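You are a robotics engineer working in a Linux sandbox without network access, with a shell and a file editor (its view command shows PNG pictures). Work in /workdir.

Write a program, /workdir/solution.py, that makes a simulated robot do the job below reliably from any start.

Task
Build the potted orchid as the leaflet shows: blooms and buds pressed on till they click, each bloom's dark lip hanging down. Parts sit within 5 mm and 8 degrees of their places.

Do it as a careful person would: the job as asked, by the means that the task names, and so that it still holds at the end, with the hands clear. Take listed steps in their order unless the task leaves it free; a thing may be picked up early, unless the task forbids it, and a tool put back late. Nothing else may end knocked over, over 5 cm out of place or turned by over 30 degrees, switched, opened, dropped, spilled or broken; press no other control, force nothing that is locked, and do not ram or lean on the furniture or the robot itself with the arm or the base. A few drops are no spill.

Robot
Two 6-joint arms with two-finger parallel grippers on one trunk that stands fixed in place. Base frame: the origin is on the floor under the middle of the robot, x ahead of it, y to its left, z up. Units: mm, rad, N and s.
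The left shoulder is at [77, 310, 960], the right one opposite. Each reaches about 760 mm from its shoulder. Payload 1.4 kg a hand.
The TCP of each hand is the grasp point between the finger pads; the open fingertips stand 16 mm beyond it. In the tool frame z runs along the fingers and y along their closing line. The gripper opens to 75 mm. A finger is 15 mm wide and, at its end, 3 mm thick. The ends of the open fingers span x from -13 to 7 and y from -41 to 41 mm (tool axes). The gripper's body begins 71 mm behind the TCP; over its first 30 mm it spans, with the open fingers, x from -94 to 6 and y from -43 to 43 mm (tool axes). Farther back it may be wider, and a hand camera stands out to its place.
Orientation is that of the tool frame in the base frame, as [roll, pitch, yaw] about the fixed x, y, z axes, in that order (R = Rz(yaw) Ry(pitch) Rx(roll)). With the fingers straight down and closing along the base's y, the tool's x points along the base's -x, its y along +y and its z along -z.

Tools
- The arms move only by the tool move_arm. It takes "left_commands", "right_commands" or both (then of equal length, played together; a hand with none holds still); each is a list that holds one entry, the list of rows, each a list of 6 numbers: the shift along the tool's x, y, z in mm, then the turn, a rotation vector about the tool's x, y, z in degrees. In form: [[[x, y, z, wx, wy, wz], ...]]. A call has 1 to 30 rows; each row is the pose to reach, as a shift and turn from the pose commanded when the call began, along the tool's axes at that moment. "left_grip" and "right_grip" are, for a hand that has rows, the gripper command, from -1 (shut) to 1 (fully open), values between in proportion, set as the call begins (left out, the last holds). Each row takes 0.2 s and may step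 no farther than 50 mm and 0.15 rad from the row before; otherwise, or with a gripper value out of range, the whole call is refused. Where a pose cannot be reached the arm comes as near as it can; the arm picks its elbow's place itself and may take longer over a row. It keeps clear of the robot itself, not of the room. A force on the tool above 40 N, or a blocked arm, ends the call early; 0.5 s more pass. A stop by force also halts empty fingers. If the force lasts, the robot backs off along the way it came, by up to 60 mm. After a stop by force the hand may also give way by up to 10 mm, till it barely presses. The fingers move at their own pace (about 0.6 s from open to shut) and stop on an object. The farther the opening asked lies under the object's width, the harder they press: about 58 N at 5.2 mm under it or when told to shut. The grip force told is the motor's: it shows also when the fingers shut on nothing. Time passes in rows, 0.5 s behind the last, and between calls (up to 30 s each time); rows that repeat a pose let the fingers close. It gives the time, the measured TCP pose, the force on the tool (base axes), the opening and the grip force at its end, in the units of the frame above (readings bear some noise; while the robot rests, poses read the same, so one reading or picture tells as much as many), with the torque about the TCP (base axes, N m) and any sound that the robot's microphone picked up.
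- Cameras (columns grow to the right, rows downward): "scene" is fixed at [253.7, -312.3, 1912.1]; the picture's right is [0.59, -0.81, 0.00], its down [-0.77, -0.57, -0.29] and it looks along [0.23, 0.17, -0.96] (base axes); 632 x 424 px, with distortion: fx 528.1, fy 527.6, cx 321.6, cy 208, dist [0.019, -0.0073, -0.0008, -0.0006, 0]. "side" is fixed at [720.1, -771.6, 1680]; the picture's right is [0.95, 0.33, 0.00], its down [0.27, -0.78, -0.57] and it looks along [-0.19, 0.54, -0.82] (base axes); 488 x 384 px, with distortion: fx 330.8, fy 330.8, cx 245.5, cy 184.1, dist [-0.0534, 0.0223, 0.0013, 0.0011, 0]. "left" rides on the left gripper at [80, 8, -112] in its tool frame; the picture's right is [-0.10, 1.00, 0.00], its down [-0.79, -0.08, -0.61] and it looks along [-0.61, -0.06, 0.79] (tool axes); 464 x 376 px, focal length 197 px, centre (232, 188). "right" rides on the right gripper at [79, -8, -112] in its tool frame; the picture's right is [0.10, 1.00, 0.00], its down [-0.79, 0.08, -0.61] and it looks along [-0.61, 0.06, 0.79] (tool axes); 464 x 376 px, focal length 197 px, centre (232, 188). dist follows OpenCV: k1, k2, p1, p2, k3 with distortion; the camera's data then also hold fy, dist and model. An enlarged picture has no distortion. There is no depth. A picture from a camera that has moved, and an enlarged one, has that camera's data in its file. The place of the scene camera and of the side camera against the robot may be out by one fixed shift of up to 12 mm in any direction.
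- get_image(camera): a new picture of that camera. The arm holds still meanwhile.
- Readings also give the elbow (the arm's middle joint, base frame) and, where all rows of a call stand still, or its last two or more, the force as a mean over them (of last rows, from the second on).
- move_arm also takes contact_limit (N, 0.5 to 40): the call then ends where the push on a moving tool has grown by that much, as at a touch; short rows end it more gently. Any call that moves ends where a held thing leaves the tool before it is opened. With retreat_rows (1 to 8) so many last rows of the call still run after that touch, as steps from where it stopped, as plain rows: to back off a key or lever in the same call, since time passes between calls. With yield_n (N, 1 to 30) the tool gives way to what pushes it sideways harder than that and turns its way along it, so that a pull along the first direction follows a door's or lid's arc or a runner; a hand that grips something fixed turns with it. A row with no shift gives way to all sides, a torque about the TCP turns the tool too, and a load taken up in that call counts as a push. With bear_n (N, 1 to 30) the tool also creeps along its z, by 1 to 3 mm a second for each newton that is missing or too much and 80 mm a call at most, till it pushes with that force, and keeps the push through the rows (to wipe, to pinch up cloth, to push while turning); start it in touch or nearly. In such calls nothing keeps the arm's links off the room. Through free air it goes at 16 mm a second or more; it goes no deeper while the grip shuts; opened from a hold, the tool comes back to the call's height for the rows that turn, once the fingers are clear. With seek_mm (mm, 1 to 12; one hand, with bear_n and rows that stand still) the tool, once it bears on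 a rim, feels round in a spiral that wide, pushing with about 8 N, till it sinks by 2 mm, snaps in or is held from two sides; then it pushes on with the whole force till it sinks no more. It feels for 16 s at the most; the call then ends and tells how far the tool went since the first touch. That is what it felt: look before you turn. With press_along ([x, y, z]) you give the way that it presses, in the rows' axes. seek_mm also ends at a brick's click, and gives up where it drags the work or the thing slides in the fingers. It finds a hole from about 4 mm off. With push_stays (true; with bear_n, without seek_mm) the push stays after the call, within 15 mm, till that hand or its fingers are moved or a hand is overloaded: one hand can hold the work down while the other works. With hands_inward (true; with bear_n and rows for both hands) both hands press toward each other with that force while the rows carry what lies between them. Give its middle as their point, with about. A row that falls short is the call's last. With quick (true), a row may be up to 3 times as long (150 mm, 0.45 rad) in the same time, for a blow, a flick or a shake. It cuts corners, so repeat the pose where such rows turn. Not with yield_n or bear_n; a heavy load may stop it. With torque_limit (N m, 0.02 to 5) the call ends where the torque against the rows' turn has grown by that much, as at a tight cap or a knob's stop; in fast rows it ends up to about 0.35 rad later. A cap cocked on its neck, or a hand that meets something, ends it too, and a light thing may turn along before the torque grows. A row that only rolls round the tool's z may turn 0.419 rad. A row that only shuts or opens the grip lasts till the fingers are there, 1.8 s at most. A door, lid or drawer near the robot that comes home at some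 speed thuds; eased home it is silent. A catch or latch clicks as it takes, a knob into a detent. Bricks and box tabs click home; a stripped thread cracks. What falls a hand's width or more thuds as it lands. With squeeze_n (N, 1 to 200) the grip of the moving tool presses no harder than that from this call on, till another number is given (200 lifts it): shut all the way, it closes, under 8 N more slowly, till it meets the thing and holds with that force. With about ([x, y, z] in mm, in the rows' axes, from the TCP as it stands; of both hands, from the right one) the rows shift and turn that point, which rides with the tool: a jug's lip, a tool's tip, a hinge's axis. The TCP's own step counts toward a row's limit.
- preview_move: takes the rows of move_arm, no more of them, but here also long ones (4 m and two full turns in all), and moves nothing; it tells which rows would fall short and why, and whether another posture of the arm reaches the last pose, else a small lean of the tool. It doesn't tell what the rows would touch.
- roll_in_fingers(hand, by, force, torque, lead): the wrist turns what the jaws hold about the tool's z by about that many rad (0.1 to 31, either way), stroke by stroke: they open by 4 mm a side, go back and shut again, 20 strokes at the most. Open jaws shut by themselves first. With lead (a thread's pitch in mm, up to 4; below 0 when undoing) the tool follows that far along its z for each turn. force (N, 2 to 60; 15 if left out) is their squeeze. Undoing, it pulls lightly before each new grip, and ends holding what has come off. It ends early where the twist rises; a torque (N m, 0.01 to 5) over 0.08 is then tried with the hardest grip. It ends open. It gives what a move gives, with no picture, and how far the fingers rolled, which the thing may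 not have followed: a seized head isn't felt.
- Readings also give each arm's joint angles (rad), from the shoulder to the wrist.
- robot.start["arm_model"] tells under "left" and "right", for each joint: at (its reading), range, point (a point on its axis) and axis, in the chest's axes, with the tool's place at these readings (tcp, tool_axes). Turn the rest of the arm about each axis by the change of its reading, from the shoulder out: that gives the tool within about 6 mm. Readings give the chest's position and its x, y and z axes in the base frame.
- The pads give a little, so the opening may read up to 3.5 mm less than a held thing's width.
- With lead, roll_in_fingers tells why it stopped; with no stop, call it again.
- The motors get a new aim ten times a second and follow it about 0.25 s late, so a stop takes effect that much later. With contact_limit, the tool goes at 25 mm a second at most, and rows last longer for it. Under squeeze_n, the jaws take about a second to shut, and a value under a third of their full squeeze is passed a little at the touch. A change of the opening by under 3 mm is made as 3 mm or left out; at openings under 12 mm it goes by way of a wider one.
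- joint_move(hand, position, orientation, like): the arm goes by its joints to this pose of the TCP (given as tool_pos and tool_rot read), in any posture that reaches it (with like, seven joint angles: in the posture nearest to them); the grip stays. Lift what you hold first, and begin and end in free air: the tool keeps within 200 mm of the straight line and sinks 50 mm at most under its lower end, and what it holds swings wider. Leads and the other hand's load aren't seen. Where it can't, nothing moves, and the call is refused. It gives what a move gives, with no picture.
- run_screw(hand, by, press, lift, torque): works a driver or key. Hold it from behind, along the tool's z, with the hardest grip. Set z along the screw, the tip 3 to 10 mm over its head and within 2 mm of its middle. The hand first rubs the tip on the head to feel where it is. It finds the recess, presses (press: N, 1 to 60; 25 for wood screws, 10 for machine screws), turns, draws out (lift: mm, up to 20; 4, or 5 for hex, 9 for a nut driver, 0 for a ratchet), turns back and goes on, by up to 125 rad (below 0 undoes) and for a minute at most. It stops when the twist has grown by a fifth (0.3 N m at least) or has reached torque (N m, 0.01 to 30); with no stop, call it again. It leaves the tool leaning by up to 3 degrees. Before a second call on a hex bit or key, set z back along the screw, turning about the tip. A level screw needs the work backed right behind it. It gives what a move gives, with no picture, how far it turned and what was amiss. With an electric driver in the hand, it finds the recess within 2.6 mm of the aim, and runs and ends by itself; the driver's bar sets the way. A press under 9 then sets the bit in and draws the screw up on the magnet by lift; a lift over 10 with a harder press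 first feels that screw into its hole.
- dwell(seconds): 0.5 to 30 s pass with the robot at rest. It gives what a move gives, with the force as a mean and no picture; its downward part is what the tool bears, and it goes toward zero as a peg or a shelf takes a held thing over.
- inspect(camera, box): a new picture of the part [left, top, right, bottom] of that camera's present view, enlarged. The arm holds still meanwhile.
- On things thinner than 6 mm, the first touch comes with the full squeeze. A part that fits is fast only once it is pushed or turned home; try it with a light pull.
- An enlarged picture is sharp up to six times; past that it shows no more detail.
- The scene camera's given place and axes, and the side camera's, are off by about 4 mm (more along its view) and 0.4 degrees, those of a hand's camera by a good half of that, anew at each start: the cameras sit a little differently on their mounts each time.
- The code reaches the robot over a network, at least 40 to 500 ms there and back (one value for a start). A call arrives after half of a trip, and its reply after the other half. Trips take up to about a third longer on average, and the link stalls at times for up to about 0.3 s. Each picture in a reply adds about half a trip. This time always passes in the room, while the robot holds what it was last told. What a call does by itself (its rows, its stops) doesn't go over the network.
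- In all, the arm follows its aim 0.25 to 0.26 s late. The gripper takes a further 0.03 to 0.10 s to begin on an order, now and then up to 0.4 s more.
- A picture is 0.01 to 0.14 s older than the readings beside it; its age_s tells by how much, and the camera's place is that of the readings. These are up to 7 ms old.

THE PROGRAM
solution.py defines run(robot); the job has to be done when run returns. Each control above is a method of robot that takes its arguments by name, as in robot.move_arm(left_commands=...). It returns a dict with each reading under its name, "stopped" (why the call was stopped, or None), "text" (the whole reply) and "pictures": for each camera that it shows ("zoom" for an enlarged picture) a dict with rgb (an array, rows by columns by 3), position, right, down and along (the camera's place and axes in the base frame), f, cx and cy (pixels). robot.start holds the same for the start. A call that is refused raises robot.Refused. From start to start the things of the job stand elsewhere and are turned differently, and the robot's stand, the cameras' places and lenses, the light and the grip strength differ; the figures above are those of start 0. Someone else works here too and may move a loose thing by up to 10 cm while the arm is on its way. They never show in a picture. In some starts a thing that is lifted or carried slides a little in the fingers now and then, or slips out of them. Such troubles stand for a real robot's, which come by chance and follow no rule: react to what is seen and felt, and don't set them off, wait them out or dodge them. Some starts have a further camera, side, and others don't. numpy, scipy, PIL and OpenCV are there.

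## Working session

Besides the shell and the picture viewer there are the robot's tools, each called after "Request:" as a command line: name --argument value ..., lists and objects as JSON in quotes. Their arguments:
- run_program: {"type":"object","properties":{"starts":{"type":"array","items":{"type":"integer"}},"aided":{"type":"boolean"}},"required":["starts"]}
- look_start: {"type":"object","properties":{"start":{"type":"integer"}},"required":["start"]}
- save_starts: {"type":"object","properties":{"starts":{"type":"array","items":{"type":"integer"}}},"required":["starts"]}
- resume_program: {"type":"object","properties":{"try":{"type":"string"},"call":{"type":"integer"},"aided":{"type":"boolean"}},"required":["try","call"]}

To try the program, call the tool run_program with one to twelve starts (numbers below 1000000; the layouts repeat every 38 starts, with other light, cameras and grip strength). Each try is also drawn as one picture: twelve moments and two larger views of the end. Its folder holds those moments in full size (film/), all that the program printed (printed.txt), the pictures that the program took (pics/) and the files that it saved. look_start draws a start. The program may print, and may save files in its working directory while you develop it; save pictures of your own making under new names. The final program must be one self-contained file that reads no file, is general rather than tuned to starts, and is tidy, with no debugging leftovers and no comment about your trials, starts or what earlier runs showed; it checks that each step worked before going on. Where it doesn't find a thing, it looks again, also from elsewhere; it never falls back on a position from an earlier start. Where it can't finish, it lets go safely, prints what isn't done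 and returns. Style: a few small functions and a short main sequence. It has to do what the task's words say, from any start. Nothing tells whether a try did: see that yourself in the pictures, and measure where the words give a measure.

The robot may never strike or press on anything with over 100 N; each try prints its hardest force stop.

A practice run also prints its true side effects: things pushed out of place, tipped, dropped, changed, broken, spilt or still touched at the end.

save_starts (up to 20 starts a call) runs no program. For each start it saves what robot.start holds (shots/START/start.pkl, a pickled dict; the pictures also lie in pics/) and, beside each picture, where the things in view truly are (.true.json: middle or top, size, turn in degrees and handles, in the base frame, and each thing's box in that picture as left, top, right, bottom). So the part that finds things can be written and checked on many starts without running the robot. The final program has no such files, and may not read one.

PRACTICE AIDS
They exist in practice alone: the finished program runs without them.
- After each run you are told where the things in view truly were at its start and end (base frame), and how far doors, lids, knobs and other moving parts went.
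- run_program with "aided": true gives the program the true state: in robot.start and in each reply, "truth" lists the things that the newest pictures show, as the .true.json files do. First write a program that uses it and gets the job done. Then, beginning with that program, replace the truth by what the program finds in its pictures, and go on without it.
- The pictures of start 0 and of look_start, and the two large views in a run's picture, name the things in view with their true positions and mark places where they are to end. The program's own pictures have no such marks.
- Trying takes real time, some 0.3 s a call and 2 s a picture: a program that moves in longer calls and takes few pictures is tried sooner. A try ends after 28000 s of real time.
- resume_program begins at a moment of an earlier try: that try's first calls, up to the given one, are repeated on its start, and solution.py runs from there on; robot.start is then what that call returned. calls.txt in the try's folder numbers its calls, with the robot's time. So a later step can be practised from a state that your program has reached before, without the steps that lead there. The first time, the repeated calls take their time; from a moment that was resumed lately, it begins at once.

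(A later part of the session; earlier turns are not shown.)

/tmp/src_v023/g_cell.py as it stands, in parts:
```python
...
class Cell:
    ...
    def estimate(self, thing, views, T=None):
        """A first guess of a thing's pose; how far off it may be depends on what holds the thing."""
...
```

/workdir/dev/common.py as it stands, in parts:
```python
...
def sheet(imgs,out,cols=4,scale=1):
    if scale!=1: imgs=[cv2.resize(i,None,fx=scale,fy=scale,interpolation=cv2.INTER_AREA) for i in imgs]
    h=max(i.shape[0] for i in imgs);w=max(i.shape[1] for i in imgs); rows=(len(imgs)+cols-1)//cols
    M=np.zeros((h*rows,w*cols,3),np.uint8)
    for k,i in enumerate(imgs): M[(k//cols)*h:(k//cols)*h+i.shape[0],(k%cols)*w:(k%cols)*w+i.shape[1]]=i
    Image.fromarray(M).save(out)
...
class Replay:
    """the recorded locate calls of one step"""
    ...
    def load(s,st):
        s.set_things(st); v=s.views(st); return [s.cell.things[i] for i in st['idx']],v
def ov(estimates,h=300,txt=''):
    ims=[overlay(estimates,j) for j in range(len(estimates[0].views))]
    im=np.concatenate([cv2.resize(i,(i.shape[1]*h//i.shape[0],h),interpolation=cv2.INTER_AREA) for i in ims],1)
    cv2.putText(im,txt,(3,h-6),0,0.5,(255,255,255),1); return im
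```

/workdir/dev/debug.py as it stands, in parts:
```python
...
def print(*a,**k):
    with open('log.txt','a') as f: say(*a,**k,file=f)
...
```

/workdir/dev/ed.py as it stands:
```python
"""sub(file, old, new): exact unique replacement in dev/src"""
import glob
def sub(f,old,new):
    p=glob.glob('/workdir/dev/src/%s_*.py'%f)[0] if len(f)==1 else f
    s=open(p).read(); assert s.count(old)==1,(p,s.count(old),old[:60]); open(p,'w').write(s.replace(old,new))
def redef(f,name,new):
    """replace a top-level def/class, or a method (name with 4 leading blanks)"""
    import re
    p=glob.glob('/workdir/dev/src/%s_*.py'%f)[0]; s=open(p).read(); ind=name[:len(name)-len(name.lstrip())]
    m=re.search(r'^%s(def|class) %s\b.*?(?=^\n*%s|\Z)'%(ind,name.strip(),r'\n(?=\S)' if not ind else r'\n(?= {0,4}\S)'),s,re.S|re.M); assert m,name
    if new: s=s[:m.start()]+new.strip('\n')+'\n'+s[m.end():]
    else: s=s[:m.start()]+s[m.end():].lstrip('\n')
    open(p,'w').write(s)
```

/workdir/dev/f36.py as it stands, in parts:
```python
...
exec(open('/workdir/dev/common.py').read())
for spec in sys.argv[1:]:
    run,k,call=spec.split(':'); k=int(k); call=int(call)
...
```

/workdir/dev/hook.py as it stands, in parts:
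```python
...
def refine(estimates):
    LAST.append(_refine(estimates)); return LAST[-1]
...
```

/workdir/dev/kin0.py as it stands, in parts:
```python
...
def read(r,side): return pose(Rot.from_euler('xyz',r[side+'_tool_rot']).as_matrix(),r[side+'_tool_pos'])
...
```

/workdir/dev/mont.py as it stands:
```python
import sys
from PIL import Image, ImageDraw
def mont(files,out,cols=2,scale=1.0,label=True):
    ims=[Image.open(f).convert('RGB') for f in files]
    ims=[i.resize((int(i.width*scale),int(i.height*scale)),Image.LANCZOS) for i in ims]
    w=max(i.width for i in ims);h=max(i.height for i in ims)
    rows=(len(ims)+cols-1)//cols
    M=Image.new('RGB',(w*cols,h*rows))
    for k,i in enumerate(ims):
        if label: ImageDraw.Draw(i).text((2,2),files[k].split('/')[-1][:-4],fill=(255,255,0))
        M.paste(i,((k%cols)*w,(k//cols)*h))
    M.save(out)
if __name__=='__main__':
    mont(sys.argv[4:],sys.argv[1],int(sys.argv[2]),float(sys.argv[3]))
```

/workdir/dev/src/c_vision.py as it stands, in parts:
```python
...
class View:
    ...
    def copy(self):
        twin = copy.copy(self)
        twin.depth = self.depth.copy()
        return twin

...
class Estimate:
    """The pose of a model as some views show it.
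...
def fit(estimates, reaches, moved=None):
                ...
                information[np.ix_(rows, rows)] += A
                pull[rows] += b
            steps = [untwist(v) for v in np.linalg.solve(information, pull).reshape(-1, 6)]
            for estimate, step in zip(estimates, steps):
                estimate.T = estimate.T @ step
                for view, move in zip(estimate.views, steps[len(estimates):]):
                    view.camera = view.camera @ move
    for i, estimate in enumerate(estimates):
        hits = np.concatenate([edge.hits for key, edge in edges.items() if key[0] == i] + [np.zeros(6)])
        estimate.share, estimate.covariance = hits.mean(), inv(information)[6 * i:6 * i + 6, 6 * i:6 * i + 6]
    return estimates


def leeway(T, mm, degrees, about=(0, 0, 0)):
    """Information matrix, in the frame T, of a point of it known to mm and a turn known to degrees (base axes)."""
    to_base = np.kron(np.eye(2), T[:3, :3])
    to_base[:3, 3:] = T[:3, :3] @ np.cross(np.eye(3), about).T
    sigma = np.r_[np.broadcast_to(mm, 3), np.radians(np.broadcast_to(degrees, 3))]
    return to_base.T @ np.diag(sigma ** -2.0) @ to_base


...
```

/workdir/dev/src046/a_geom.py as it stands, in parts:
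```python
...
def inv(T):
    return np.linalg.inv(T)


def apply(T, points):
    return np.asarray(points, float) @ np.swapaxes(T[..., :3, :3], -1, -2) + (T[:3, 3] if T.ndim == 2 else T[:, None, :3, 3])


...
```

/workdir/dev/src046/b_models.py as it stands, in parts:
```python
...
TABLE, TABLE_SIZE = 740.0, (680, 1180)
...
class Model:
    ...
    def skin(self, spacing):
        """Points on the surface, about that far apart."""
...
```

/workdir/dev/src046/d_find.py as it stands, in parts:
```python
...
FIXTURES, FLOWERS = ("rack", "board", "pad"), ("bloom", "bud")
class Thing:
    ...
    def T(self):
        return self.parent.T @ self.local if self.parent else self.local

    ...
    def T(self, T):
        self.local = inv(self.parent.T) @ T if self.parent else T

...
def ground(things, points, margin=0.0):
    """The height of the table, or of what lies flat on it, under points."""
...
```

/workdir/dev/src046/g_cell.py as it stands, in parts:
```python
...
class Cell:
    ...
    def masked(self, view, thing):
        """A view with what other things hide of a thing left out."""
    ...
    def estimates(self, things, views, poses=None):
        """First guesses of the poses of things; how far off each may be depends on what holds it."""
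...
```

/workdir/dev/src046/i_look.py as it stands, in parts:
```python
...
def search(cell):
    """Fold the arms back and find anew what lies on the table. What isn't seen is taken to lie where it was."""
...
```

```bash
cd /workdir; python - <<'E'
import re,numpy as np
for run in ('045_start59','047_start64'):
    L=open(f'/workdir/runs/{run}/log.txt').read().splitlines(); on=False; shown=-1
    for i,l in enumerate(L):
        if 'c_build_step00' in l: on=True
        if 'c_build_step05' in l: break
        m=re.search(r'locate \w+ pot [\d.]+ \[(.*?)\]',l)
        if on and m:
            v=np.array(m[1].split(),float)
            if abs(v[5])>1.8 or np.hypot(*v[:2])>6:
                for k in range(max(i-4,shown+1),i+2): print(run[-2:],L[k].strip()[:165])
                shown=i+1
E
```

```text
59 [483|1187] wiggle right (0,) miss [-0.2 -0.3 -2.7] 0.7deg F [-3.5, -1.3, 3.2]
59 [485|1187] locate True pot 0.75 [-0.  -0.2 -0.1  0.  -0.   0. ] long leaf 0.52 [ 0.6  1.9  0.4  5.8  2.2 14.3]
59 [485|1187]    offset 2.1 14.9 15.6deg [ 0.5  2.  14.9  5.1  2.6 14.5]
59 [487|1194] wiggle right (2.0,) miss [ 3.8 -2.6  4.8] 0.8deg F [-0.4, 0.1, -0.3]
59 [489|1194] locate True pot 0.58 [-1.  -3.5  0.1 -0.  -0.  -2.6] long leaf 0.39 [-0.8 -2.2  0.3 -3.7  0.5 -1.5]
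59 [489|1194]    offset 3.9 5.6 3.7deg [ 1.3 -3.7  5.6 -3.7  0.3  0.2]
59 [491|1201] wiggle right (2.0,) miss [-0.2 -1.5  7.7] 1.2deg F [1.4, 1.5, -1.8]
59 [493|1201] locate True pot 0.63 [-1.  -2.1 -2.  -0.   0.  -2. ] long leaf 0.50 [-1.7 -6.  -3.2 -2.8 -0.1 -1.3]
59 [493|1201]    offset 9.0 3.3 3.5deg [ 1.4 -8.9  3.3 -3.1 -1.1  1.1]
59 [497|1207] locate True pot 0.63 [-2.5 -9.5 -2.7  0.  -0.  -1.5] long leaf 0.48 [ 1.3  5.5 -0.7 -1.3 -0.8 -1.6]
59 [497|1207]    offset 4.3 8.6 2.5deg [ 3.2  2.9  8.6 -2.2  1.   0.1]
59 [509|1225]    offset 14.3 18.5 15.2deg [-8.5 11.5 18.5  6.8  6.3 12.1]
59 [513|1230] locate False pot 0.13 [ 0.  0.  0. -0.  0. -0.] long leaf 0.34 [0. 0. 0. 0. 0. 0.]
59 [513|1230] watch left 0.6 True
59 [514|1238] -> True cpu 0.4
59 [516|1238] locate True pot 0.76 [-13.5  -6.4   6.4   0.1  -0.   -5.5] long leaf 0.53 [  0.6  -1.5  -2.9  -3.2   2.2 -25.2]
59 [516|1238]    offset 0.5 28.5 11.7deg [ 0.1 -0.5 28.5  1.   9.2 -7.1]
64 [232|565] wiggle right (0,) miss [ 0.4  0.5 -1.1] 0.4deg F [3.4, 1.1, 2.3]
64 [234|565] locate True pot 0.96 [ 0.3  0.1  0.1  0.  -0.   0. ] long leaf 0.68 [-1.8  1.4 -1.1  4.1  0.7 13.8]
64 [234|565]    offset 2.4 14.8 14.2deg [-1.5  1.8 14.8  4.4  0.9 13.5]
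64 [236|572] wiggle right (2.0,) miss [ 2.6 -3.   5.1] 0.8deg F [3.1, -0.1, 0.2]
64 [238|572] locate True pot 0.92 [-2.2 -2.4  0.9 -0.  -0.  -5.1] long leaf 0.46 [ 1.  -0.3  2.5 -2.5  1.7 -1.4]
64 [238|572]    offset 0.8 7.5 5.0deg [-0.1 -0.8  7.5 -3.1  1.3  3.7]
```

```bash
cd /workdir; python dev/mont.py /tmp/m.png 2 0.7 runs/047_start64/f0231.jpg runs/047_start64/f0234.jpg runs/047_start64/f0238.jpg runs/045_start59/f0485.jpg; grep -E "\[(2[01][0-9]|22[0-9])\|.*(take|offset)" runs/047_start64/log.txt | cut -c1-150;  grep -E "\[(4[5-7][0-9])\|.*(take|offset)" runs/045_start59/log.txt | cut -c1-150; grep -E "\[(24[0-9]|25[0-5])\|" runs/047_start64/log.txt | cut -c1-150 | head -12
```

```text
  [211|526] take right long leaf tcp in thing [-8.6  1.3 41.1] z [ 0.74  0.   -0.67] y [0. 1. 0.] tilt 45
  [218|541]    offset 1.2 38.1 5.2deg [-1.2  0.3 38.1  1.  -5.   0.7]
  [223|550]    offset 5.0 21.9 2.1deg [-3.4  3.7 21.9  1.8  0.1 -1.1]
  [227|554]    offset 4.8 34.0 1.7deg [-3.2  3.5 34.   0.2 -0.1 -1.6]
   [452|1117] take right long leaf tcp in thing [-3.2  0.4 34. ] z [-0.   -0.01 -1.  ] y [ 0.   -1.    0.01] tilt 15
  [472|1158] take right long leaf tcp in thing [-8.   0.9 38.2] z [ 0.87  0.01 -0.49] y [-0.  1.  0.] tilt 42
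  [479|1178]    offset 3.4 43.9 3.0deg [ 1.  -3.2 43.9  0.1 -3.  -0.3]
  [240|579] wiggle right (2.0,) miss [ 1.3 -1.5  9.7] 1.8deg F [-1.7, -1.4, -0.5]
  [242|579] locate True pot 0.91 [ 1.1 -1.3 -0.3 -0.   0.  -0.7] long leaf 0.44 [-0.7 -0.4  0.1 -0.8  1.9  0.1]
  [242|579]    offset 0.7 7.0 3.0deg [ 0.1 -0.7  7.  -1.7  1.3  2.2]
  [244|586] wiggle right (5.0,) miss [-0.6  1.6  8.8] 2.1deg F [0.5, -0.6, 0.2]
  [246|586] locate True pot 0.91 [-1.2  1.2 -0.1  0.  -0.   0.2] long leaf 0.49 [-3.9  2.6  0.9  7.7  4.4 17.9]
  [246|586]    offset 3.2 6.8 21.0deg [-2.3  2.2  6.8  7.2  3.3 19.4]
  [248|593] wiggle right (8.0,) miss [ 1.4 -1.9  7.3] 1.3deg F [-3.2, -1.4, 0.9]
  [250|593] locate True pot 0.89 [ 0.7 -2.8  1.  -0.  -0.   0.2] long leaf 0.54 [-0.3 -1.   0.2 -2.3  3.4  0.2]
  [250|593]    offset 0.8 3.3 4.2deg [-0.2 -0.7  3.3 -3.   2.9 -0.8]
  [252|600] wiggle right (2.0,) miss [ 0.5 -1.2  3. ] 0.4deg F [1.1, 0.3, -1.0]
  [254|600] locate True pot 0.90 [ 0.2 -1.   0.3  0.  -0.   0.2] long leaf 0.57 [ 0.5 -0.3  0.7 -0.6  0.9 -0.4]
  [254|600]    offset 1.5 0.4 0.9deg [ 1.3 -0.8  0.4 -0.7  0.6 -0.3]
```

View /tmp/m.png

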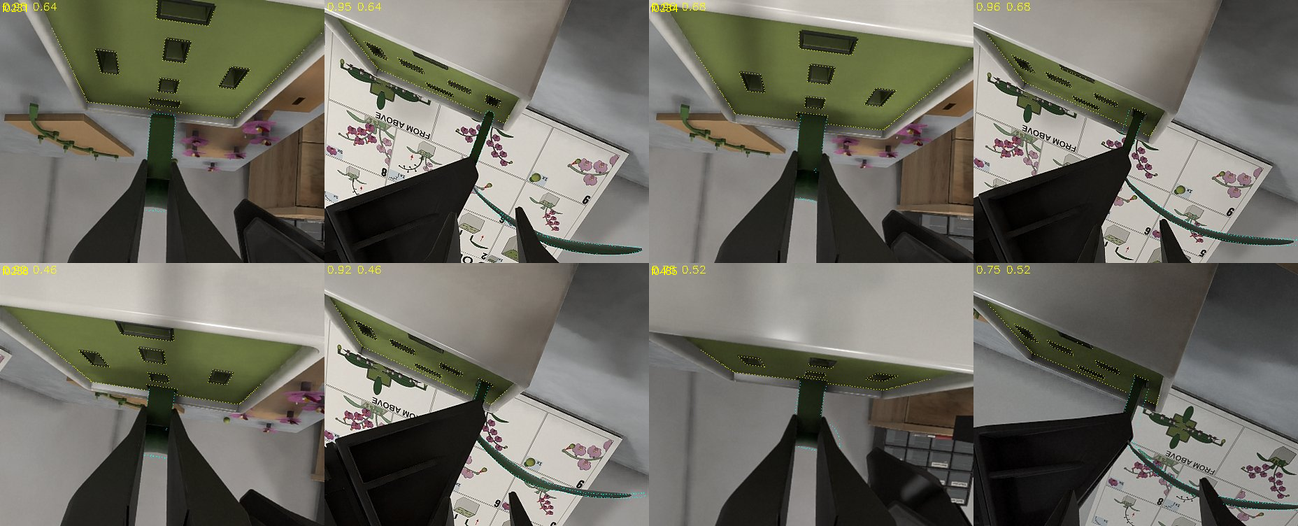

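```bash
cd /workdir; export OMP_NUM_THREADS=1 OPENBLAS_NUM_THREADS=1; grep -n "^FINGER = " -A3 dev/src/b_models.py; grep -n "def bud_model" -A8 dev/src/b_models.py;  grep -n "def bloom_model" -A16 dev/src/b_models.py; grep -n "class Estimate" -A14 dev/src/c_vision.py; sed -n 222,250p dev/src/c_vision.py; sed -i 's/^for spec in sys.argv\[1:\]:/exec(os.environ.get("X",""))\nfor spec in sys.argv[1:]:/' dev/f36.py; X='
@functools.lru_cache(None)
def pinch_poses(kind):
    top = MODELS[kind].vertices[:, 2].max() + 2
    rows = [(shift(z=top / 2 - 3.5) @ turn(Z, heading) @ turn(X, 90 + tilt) @ turn(Z, roll) @ shift(z=tilt / 20 - 11) @ turn(Z, flip) @ shift(-1.5),
             abs(tilt) / 12 + abs(roll) / 10) for heading in range(0, 360, 5) for tilt in (-7, 0, 7, 14, 21) for roll in (0, -7, 7, -14, 14) for flip in (0, 180)]
    return *(np.array(v) for v in zip(*rows)), top + 7
' python dev/f36.py 047_start64:11:896 047_start64:11:908 047_start64:13:1210 047_start65:13:879 047_start28:13:880 047_start65:16:1098 045_start61:7:641 045_start59:11:1056 2>&1 | grep -v holder | cut -c1-100
```

```text
154:FINGER = np.array([  # z, x from, x to, inner face, thickness at the edge, thickness at the rib
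155-    (16, -2.27, 4.33, -0.06, 0.01, 0.25), (14.5, -4.79, 6.62, -0.02, 1.63, 2.86), (0, -17.73, 6.36, 0.02, 3.3, 5.61),
156-    (-12, -28.42, 6.53, 0.76, 3.58, 6.93), (-28, -42.91, 6.66, 0.91, 8.04, 13.38), (-42, -62.45, 6.68, 1.81, 10.33, 18.33),
157-    (-52, -88.5, 6.87, 2.32, 10.16, 21.45), (-58, -94, 7, 2, 12, 29), (-71, -94, 7, 2, 12, 29)])
143:def bud_model():
144-    """Origin at the mouth of the socket; z toward the tip."""
145-    heights = 10.3 + 16.7 * np.array([0, .08, .2, .35, .5, .65, .8, .92, 1])
146-    return Model([(lathe([0, 11.3], [5, 5]), "bud"), (lathe(heights, [5.19, 5, 7.32, 7.7, 7.55, 7, 5.11, 2.13, 0.1]), "bud")])
147-
148-
149-def leaflet_model():
150-    """An A3 board on a prop. Origin at the middle of its foot; it leans toward +x."""
151-    return Model([(np.r_[box([0, 200], [-210, 210], [0]), box([150], [-210, 210], [257])], None)])
129:def bloom_model():
130-    """Origin at the mouth of the socket; z toward the face, the lip toward -y."""
131-    pairs = [(petal(13.99, 1.9, 22.49, 12.22, 0.21, 0, 13.51, 15.83, -2.32, 2.67, 0.18, -0.05), "petal"),
132-             (petal(-48.18, 0.11, 21.95, 7.52, 0.08, -0.26, 9.98, 13.42, 1.56, -0.9, 0.08, 0.05), "petal"),
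133-             (petal(-41.79, 1.02, 6.99, 2.94, 0.13, 0.08, 14.03, 19.54, 0.18, -0.38, 0.34, 0.39), "lobe")]
134-    pieces = [(v * [side, 1, 1], colour) for v, colour in pairs for side in (1, -1)]
135-    pieces += [(petal(90, 0.82, 21.92, 7.45, 0.07, -0.26, 10.41, 14.0, 1.33, -0.81), "petal"),
136-               (petal(-90, 2.25, 13.91, 5.47, -0.05, -0.07, 14.81, 19.82, 1.49, -1.06), "lip"),
137-               (lathe([14.05, 14.6, 15.6, 16.7, 17.7, 18.3], [0.57, 1.56, 2.13, 2.13, 1.56, 0.57]) + 0.94 * Y, "column"),
138-               (lathe([0, 10], [5, 5]), "hub"), (lathe([11.5, 14.5], [21, 21]), None)]
139-    return Model(pieces, ({"petal": ["lip", "lobe", "column"], "lip": ["lobe", "column"], "lobe": ["column"], "hub": ["petal"]},
140-                          dict.fromkeys(["lip", "lobe", "column", "hub"], ["petal"])))
141-
142-
143-def bud_model():
144-    """Origin at the mouth of the socket; z toward the tip."""
145-    heights = 10.3 + 16.7 * np.array([0, .08, .2, .35, .5, .65, .8, .92, 1])
185:class Estimate:
186-    """The pose of a model as some views show it.
187-
188-    prior is the information matrix of the first guess, in the model's frame. The guess moves along with the estimate base, if any.
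189-    """
190-
191-    def __init__(self, model, T, prior, views, base=None):
192-        self.model, self.T, self.prior, self.views, self.base = model, T, prior, views, base
193-        self.first = inv(base.T) @ T if base else T
194-        self.share, self.covariance = 0.0, inv(prior)
195-
196-    @property
197-    def guess(self):
198-        return self.base.T @ self.first if self.base else self.first
199-
        self.hits = self.clear & (np.abs(miss) < np.maximum(1.5, 0.5 * view.f / c[:, 2]))
        A = jac.T @ (jac * weight[:, None])
        A = A[:13, :13] - np.outer(A[13, :13], A[13, :13]) / (A[13, 13] + 4)
        return A[:12, :12], A[:12, 12]


def fit(estimates, reaches, moved=None):
    """Move the estimates onto their edges. All have the same views, each masked its own way; a base comes first. The cameras may shift a little."""
    cameras = [view.camera for view in estimates[0].views]
    for estimate in estimates:
        estimate.views = [copy.copy(view) for view in estimate.views]
        for view, camera in zip(estimate.views, moved or cameras):
            view.camera = camera
    prior = block_diag(*[e.prior for e in estimates], *[np.diag(view.doubt ** -2.0) for view in estimates[0].views])
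    links = np.eye(len(prior))
    for i, estimate in enumerate(estimates):
        if estimate.base:
            links[6 * i:6 * i + 6, :6] = -adjoint(inv(estimate.first))
    for reach in reaches:
        edges = {(i, j + len(estimates)): Edges(e, view, reach) for i, e in enumerate(estimates) for j, view in enumerate(e.views)}
        edges = {key: edge for key, edge in edges.items() if len(edge.local) >= 6}
        for _ in range(3):
            back = [inv(e.T) @ e.guess for e in estimates] + [inv(v.camera) @ C for v, C in zip(estimates[0].views, cameras)]
            information, pull = links.T @ prior @ links, links.T @ prior @ np.concatenate([twist(T) for T in back])
            for (i, j), edge in edges.items():
                rows = np.r_[6 * i:6 * i + 6, 6 * j:6 * j + 6]
                A, b = edge.terms()
                information[np.ix_(rows, rows)] += A
                pull[rows] += b
== 047_start64:11:896 place [530. -65.] -5.0 pot [525. -68.] -11.6 peg [571. 120. 985.] [-0.97  0.26
  right 1313 reach 3 best 0.094 [ 0.58  0.96  0.67  0.61  0.95 -0.67] cost 1.4
     alone 2 [6.1  4.76 9.07 7.55]
     paired 2 [6.1  4.76 9.07 7.55]
== 047_start64:11:908 place [530. -65.] -5.0 pot [525. -67.] -11.6 peg [566. 121. 985.] [-0.97  0.23
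  left 1313 reach 141 best 0.271 [ 0.07  0.64  1.3   0.6   0.39 -1.29] cost 3.1
     alone 141 [11.17  9.38 11.47 10.  ]
  right 1313 reach 3 best 0.090 [ 0.58  0.96  0.66  0.63  0.93 -0.69] cost 1.4
     alone 2 [6.1  4.76 9.07 7.55]
== 047_start64:13:1210 place [530. -65.] -5.0 pot [524. -71.] -13.0 peg [ 509. -125.  890.] [-0.97  
  right 32 reach 3 best 0.145 [ 0.37  0.82  0.97  1.22  1.34 -0.96] cost 0.0
     alone 3 [9.32 5.42 5.56 4.57]
     paired 1 [3.47 2.12 1.12 2.84]
== 047_start65:13:879 place [492. -45.] -5.0 pot [494. -37.] -10.6 peg [482. -91. 890.] [-0.99  0.16
  right 33 reach 3 best 0.157 [ 0.47  0.8   1.    1.2   1.34 -0.92] cost 0.0
     alone 3 [9.26 5.36 5.54 4.61]
     paired 0 [-18.57 -21.44 -26.59 -23.08]
== 047_start28:13:880 place [538. -75.] -5.0 pot [536. -77.] -4.9 peg [ 529. -133.  889.] [-1.    0.
  right 32 reach 4 best 0.187 [-0.02  0.79  1.77  0.09  0.39  1.82] cost 2.0
     alone 3 [10.51  8.17 12.36  9.55]
     paired 0 [-6.88 -9.66 -9.86 -6.34]
== 047_start65:16:1098 place [492. -45.] -5.0 pot [498. -37.] -10.6 peg [ 479. -133.  987.] [-0.98  
  left 1306 reach 86 best 0.484 [ 0.61  0.6   1.84 -0.85  0.79 -0.1 ] cost 2.5
     alone 77 [11.04  8.86 12.5  10.  ]
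     paired 11 [10.43  8.23 11.52 10.  ]
== 045_start61:7:641 place [450. -75.] -10.0 pot [452. -77.] -9.0 peg [465.  10. 937.] [-0.99  0.16 
  right 368 reach 91 best 0.597 [ 0.46  0.3   2.18 -0.52  0.78 -0.29] cost 0.6
     alone 89 [10.83  8.72  9.64 10.  ]
     paired 0 [-1.64 -2.94 -2.42  4.32]
== 045_start59:11:1056 place [ 532. -115.] -5.0 pot [ 509. -128.] -15.7 peg [569.  57. 985.] [-0.95 
  left 1312 reach 118 best 0.255 [ 0.16  0.68  1.26  0.6   0.38 -1.26] cost 3.1
     alone 118 [11.18  9.42 12.5  10.  ]
     paired 24 [11.08  9.29  9.44 10.  ]
[[-2.58 -1.53  0.04 -1.5   0.03 -2.01]
 [ 3.01  2.06  3.05  1.54  3.1   2.06]]
```

```bash
cd /workdir; python - <<'E'
import re,glob,collections
tot=collections.Counter()
for f in sorted(glob.glob('/workdir/runs/04*_start*/log.txt')):
    L=open(f).read().splitlines(); seat=None; out=[]
    for i,l in enumerate(L):
        m=re.search(r'put_in \w+ #(\d+)',l)
        if m: seat=int(m[1]); snap=False; last=None
        if 'snap' in l: snap=True
        m=re.search(r'offset ([\d.]+) (-?[\d.]+) ([\d.]+)deg',l)
        if m: last=float(m[2])
        if 'free_hands' in l: seat=None
        if ' release ' in l and seat is not None and seat>4 and seat!=12:
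            tot['all']+=1
            if not snap:
                nxt=next((k for k in L[i:] if re.search(r'pinch #|regrip|TROUBLE|CHECKPOINT',k)),'')
                r='FELL' if "isn't in its seat" in nxt else 'regrip' if 'regrip' in nxt else 'ok'
                out.append('#%d(%.1f)%s'%(seat,last,r)); tot[r]+=1
            seat=None
    if out: print(f.split('/')[-2],*out)
print(tot)
E
```

```text
040_start12 #14(1.7)ok #18(-20.7)FELL #18(6.6)FELL
040_start3 #18(3.2)ok
041_start0 #9(2.1)ok #18(1.7)FELL
041_start14 #9(3.4)ok
045_start61 #7(3.9)ok #7(0.3)ok
047_start64 #11(1.7)ok #13(1.9)ok
047_start65 #13(1.2)ok #16(3.9)ok
Counter({'all': 200, 'ok': 10, 'FELL': 3})
```

```bash
cd /workdir; export OMP_NUM_THREADS=1 OPENBLAS_NUM_THREADS=1; sed -n 548,553p runs/047_start65/log.txt | cut -c1-150; sed -n 357,362p runs/047_start64/log.txt | cut -c1-150; grep -n '"board"\|def slab\|def rack_model' dev/src/b_models.py dev/src/d_find.py | cut -c1-220; cat > dev/f38.py <<'E'
"""refit fixtures near examined things"""
exec(open('/workdir/dev/common.py').read())
ims=[]
for run in sys.argv[1:]:
    r=Replay(run,-1); cell=r.cell
    for st in r.states:
        if 'examine' not in st['stack']: continue
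        (thing,),views=r.load(st); thing.T=st['after'][0]
        for fx in cell.things:
            if fx.kind in FIXTURES and ground([fx],thing.skin,30).max()>TABLE and thing.skin[:,2].min()<TABLE+6 and thing.kind in FLOWERS:
                e=Estimate(fx.model,fx.T,leeway(fx.T,(4,4,2),(0.1,0.1,1),apply(inv(fx.T),thing.middle)),[cell.masked(v,fx) for v in views])
                e0=copy.copy(e); e,=refine([e])
                print(run[-2:],st['n'],thing.kind,fx.kind,'%.2f'%e.share,(apply(e.T@inv(fx.T),thing.middle)-thing.middle).round(1),'thing',(thing.middle-apply(st['things'][st['idx'][0]][1],thing.model.middle)).round(1))
                if st['n'] in (1171,686,687,688,511,512,510): ims+= [ov([e0],250,'before'),ov([e],250,'after')]
sheet(ims,'/tmp/m.png',2)
E
python dev/f38.py 047_start28 047_start65 047_start64
```

```text
  [686|1671] locate True bud 0.47 [ 4.3 -2.7  2.4  0.5  8.1 -0.3]
 [686|1671] grasp right bud@[ 422 -480  754] 210
  [689|1678] approach right  miss [-0.4  0.1  1.1] 0.3deg F [0.8, 1.0, 4.1]
  [690|1680] enter right  miss [ 0.4 -0.2  0.1] 0.3deg F [1.1, 1.3, 3.4]
  [692|1683] shut right 25 N width 0.0
  [694|1687] TROUBLE the fingers missed a bud
  [509|1083] locate True bloom 0.98 [ 7.7 -3.7  2.8 -0.8 -1.1 -0.4]
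 [509|1083] grasp left bloom@[425 464 753] 2411
  [513|1091] approach left  miss [ 1.1  0.3 -0.6] 0.3deg F [-0.1, 0.2, 2.3]
  [515|1095] enter left  miss [3.8 2.4 0.3] 0.7deg F [-5.3, -1.2, 3.7]
  [517|1100] shut left 20 N width 0.0
  [519|1104] TROUBLE the fingers missed a bloom
dev/src/b_models.py:69:def slab(length, width, height):
dev/src/b_models.py:183:    "rack": slab(246, 70, 28), "board": slab(259, 103, 8), "pad": slab(223, 138, 11),
dev/src/d_find.py:16:COUNTS = {"pot": 1, "rack": 1, "board": 2, "pad": 2, "bloom": 11, "bud": 2, "long leaf": 2, "short leaf": 2, "tall spike": 1, "short spike": 1}
dev/src/d_find.py:19:FIXTURES, FLOWERS = ("rack", "board", "pad"), ("bloom", "bud")
28 524 bloom board 0.94 [-2.7 -0.2 -0.1] thing [-2.7  3.1  5.6]
28 831 bloom board 0.94 [-4.1 -1.2  0.4] thing [-2.1 -0.7  1.5]
28 1097 bloom pad 0.75 [-0.6 -0.5  2.2] thing [-1.5 -3.4  4.8]
28 1171 bud board 0.96 [-0.1  6.2  1.6] thing [-0.4  3.6  3. ]
28 1194 bud board 0.97 [0.4 6.3 1.3] thing [-0.5  3.9  2.7]
28 1217 bud board 0.96 [0.4 6.2 1.6] thing [-0.4  3.7  2.8]
65 853 bloom board 0.56 [-3.4  0.   0.2] thing [-6.1  7.2  2.4]
65 910 bloom board 0.86 [-4.5  0.1  0. ] thing [-5.  -5.3  5.4]
65 977 bloom board 0.00 [-0. -0.  0.] thing [ 2.6 -1.7 -0.1]
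65 1033 bloom pad 0.55 [-0.6  0.1  0.7] thing [-1.5 -6.1  1.6]
65 1033 bloom board 0.92 [-0.3  0.   0.4] thing [-1.5 -6.1  1.6]
64 681 bloom board 0.95 [-5.5 -0.5 -0.3] thing [-5.3  3.7  1.5]
```

View /tmp/m.png

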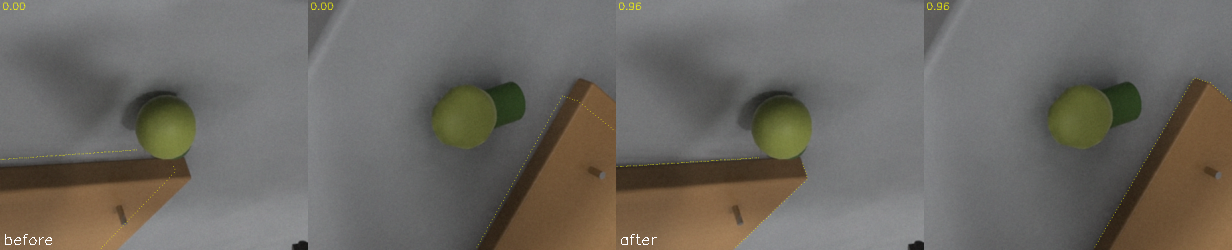

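```bash
cd /workdir; export OMP_NUM_THREADS=1 OPENBLAS_NUM_THREADS=1; python - <<'E'
import sys; sys.path.insert(0,'dev')
from ed import *
sub('c','''        hits = np.concatenate([edge.hits for key, edge in edges.items() if key[0] == i] + [np.zeros(6)])
        estimate.share, estimate.covariance = hits.mean(), inv(information)[6 * i:6 * i + 6, 6 * i:6 * i + 6]
''','''        hits = [edge.hits for key, edge in edges.items() if key[0] == i]
        estimate.share, estimate.worst = np.concatenate(hits + [np.zeros(6)]).mean(), min([h.mean() for h in hits if len(h) > 30], default=1)
        estimate.covariance = inv(information)[6 * i:6 * i + 6, 6 * i:6 * i + 6]
''')
sub('c','self.share, self.covariance = 0.0, inv(prior)','self.share, self.worst, self.covariance = 0.0, 0.0, inv(prior)')
sub('c','''The guess moves along with the estimate base, if any.
''','''The guess moves along with the estimate base, if any.
    share tells how much of the outline the views bear out, worst how much the poorest of them does.
''')
E
cat > dev/f39.py <<'E'
exec(open('/workdir/dev/common.py').read())
for run in sys.argv[1:]:
    r=Replay(run,-1); cell=r.cell; out=[]
    for st in r.states:
        if 'examine' not in st['stack']: continue
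        (thing,),views=r.load(st); thing.T=st['after'][0]
        e,=refine(cell.estimates([thing],views)); out.append((e.worst,e.share,st['n'],thing.kind))
    print(run,len(out),['%.2f %.2f %d %s'%o for o in sorted(out)[:4]])
E
python dev/f39.py 047_start28 047_start65 & python dev/f39.py 047_start64 047_start63; wait
```

```text
047_start28 27 ['0.64 0.75 908 bloom', '0.65 0.79 85 long leaf', '0.66 0.78 229 short leaf', '0.68 0.74 975 bloom']
047_start65 28 ['0.66 0.76 270 short leaf', '0.67 0.78 1125 bloom', '0.70 0.69 86 long leaf', '0.73 0.80 956 bloom']
047_start64 31 ['0.57 0.60 337 short leaf', '0.61 0.75 205 long leaf', '0.66 0.73 382 short leaf', '0.71 0.80 1240 bloom']
047_start63 43 ['0.00 0.48 947 bloom', '0.67 0.79 86 short leaf', '0.75 0.85 877 bloom', '0.78 0.77 1375 bloom']
```

```bash
cd /workdir; ls dev dev/src; wc -l dev/src/*; cat dev/build.sh
```

```text
dev:
004_zoom.json
004_zoom.png
006_zoom.json
006_zoom.png
009_zoom.json
009_zoom.png
012_zoom.json
012_zoom.png
016_zoom.json
016_zoom.png
an1.py
an2.py
an3.py
an4.py
an5.py
an6.py
an7.py
an8.py
an9.py
armerr.py
armerr5.pkl
bloom.pkl
build.sh
common.py
debug.py
devarm.py
drift.py
e1.py
e2.py
e3.py
e4.py
e5.py
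e6.py
e7.py
ed.py
f1.py
f10.py
f11.py
f12.py
f13.py
f14.py
f15.py
f16.py
f17.py
f18.py
f19.py
f2.py
f20.py
f21.py
f22.py
f23.py
f24.py
f25.py
f26.py
f27.py
f28.py
f29.py
f3.py
f30.py
f31.py
f32.py
f33.py
f34.py
f35.py
f36.py
f37.py
f38.py
f39.py
f4.py
f5.py
f6.py
f7.py
f8.py
f9.py
fitbloom.py
fitfinger.py
fitleaf.py
fitpot.py
fitpot2.py
fitspike.py
g1.py
g10.py
g2.py
g3.py
g4.py
g5.py
g6.py
g7.py
g8.py
g9.py
hook.py
kin0.py
lag.py
layout0.pkl
layout1.pkl
layout10.pkl
layout11.pkl
layout12.pkl
layout13.pkl
layout14.pkl
layout15.pkl
layout16.pkl
layout17.pkl
layout18.pkl
layout19.pkl
layout2.pkl
layout3.pkl
layout4.pkl
layout5.pkl
layout6.pkl
layout7.pkl
layout8.pkl
layout9.pkl
lg.sh
mock.py
mont.py
near.py
off.py
pegs.py
replay.py
show.py
show.sh
spike_short.pkl
spike_tall.pkl
src
src040
src041
src042
src045
src046
states.py
stats.py
t1.py
t2.py
t3.py
t4.py
t5.py
t6.py
t7.py
tmp.pkl
tr.py
tr2.py
track.py
x1.py
x10.py
x11.py
x12.py
x2.py
x20.py
x3.py
x4.py
x5.py
x6.py
x7.py
x8.py
x8b.py
x9.py

dev/src:
a_geom.py
b_models.py
c_vision.py
d_find.py
e_arm.py
f_space.py
g_cell.py
h_plan.py
i_look.py
j_hand.py
k_main.py
   149 dev/src/a_geom.py
   184 dev/src/b_models.py
   317 dev/src/c_vision.py
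   221 dev/src/d_find.py
   241 dev/src/e_arm.py
   148 dev/src/f_space.py
   249 dev/src/g_cell.py
   483 dev/src/h_plan.py
   226 dev/src/i_look.py
   495 dev/src/j_hand.py
    94 dev/src/k_main.py
  2807 total
#!/bin/bash
cd /workdir; cat dev/src/*.py > solution.py
if [ -n "$1" ]; then cat dev/debug.py >> solution.py; for f in "$@"; do cat dev/$f.py >> solution.py; done; fi
python -m py_compile solution.py
```

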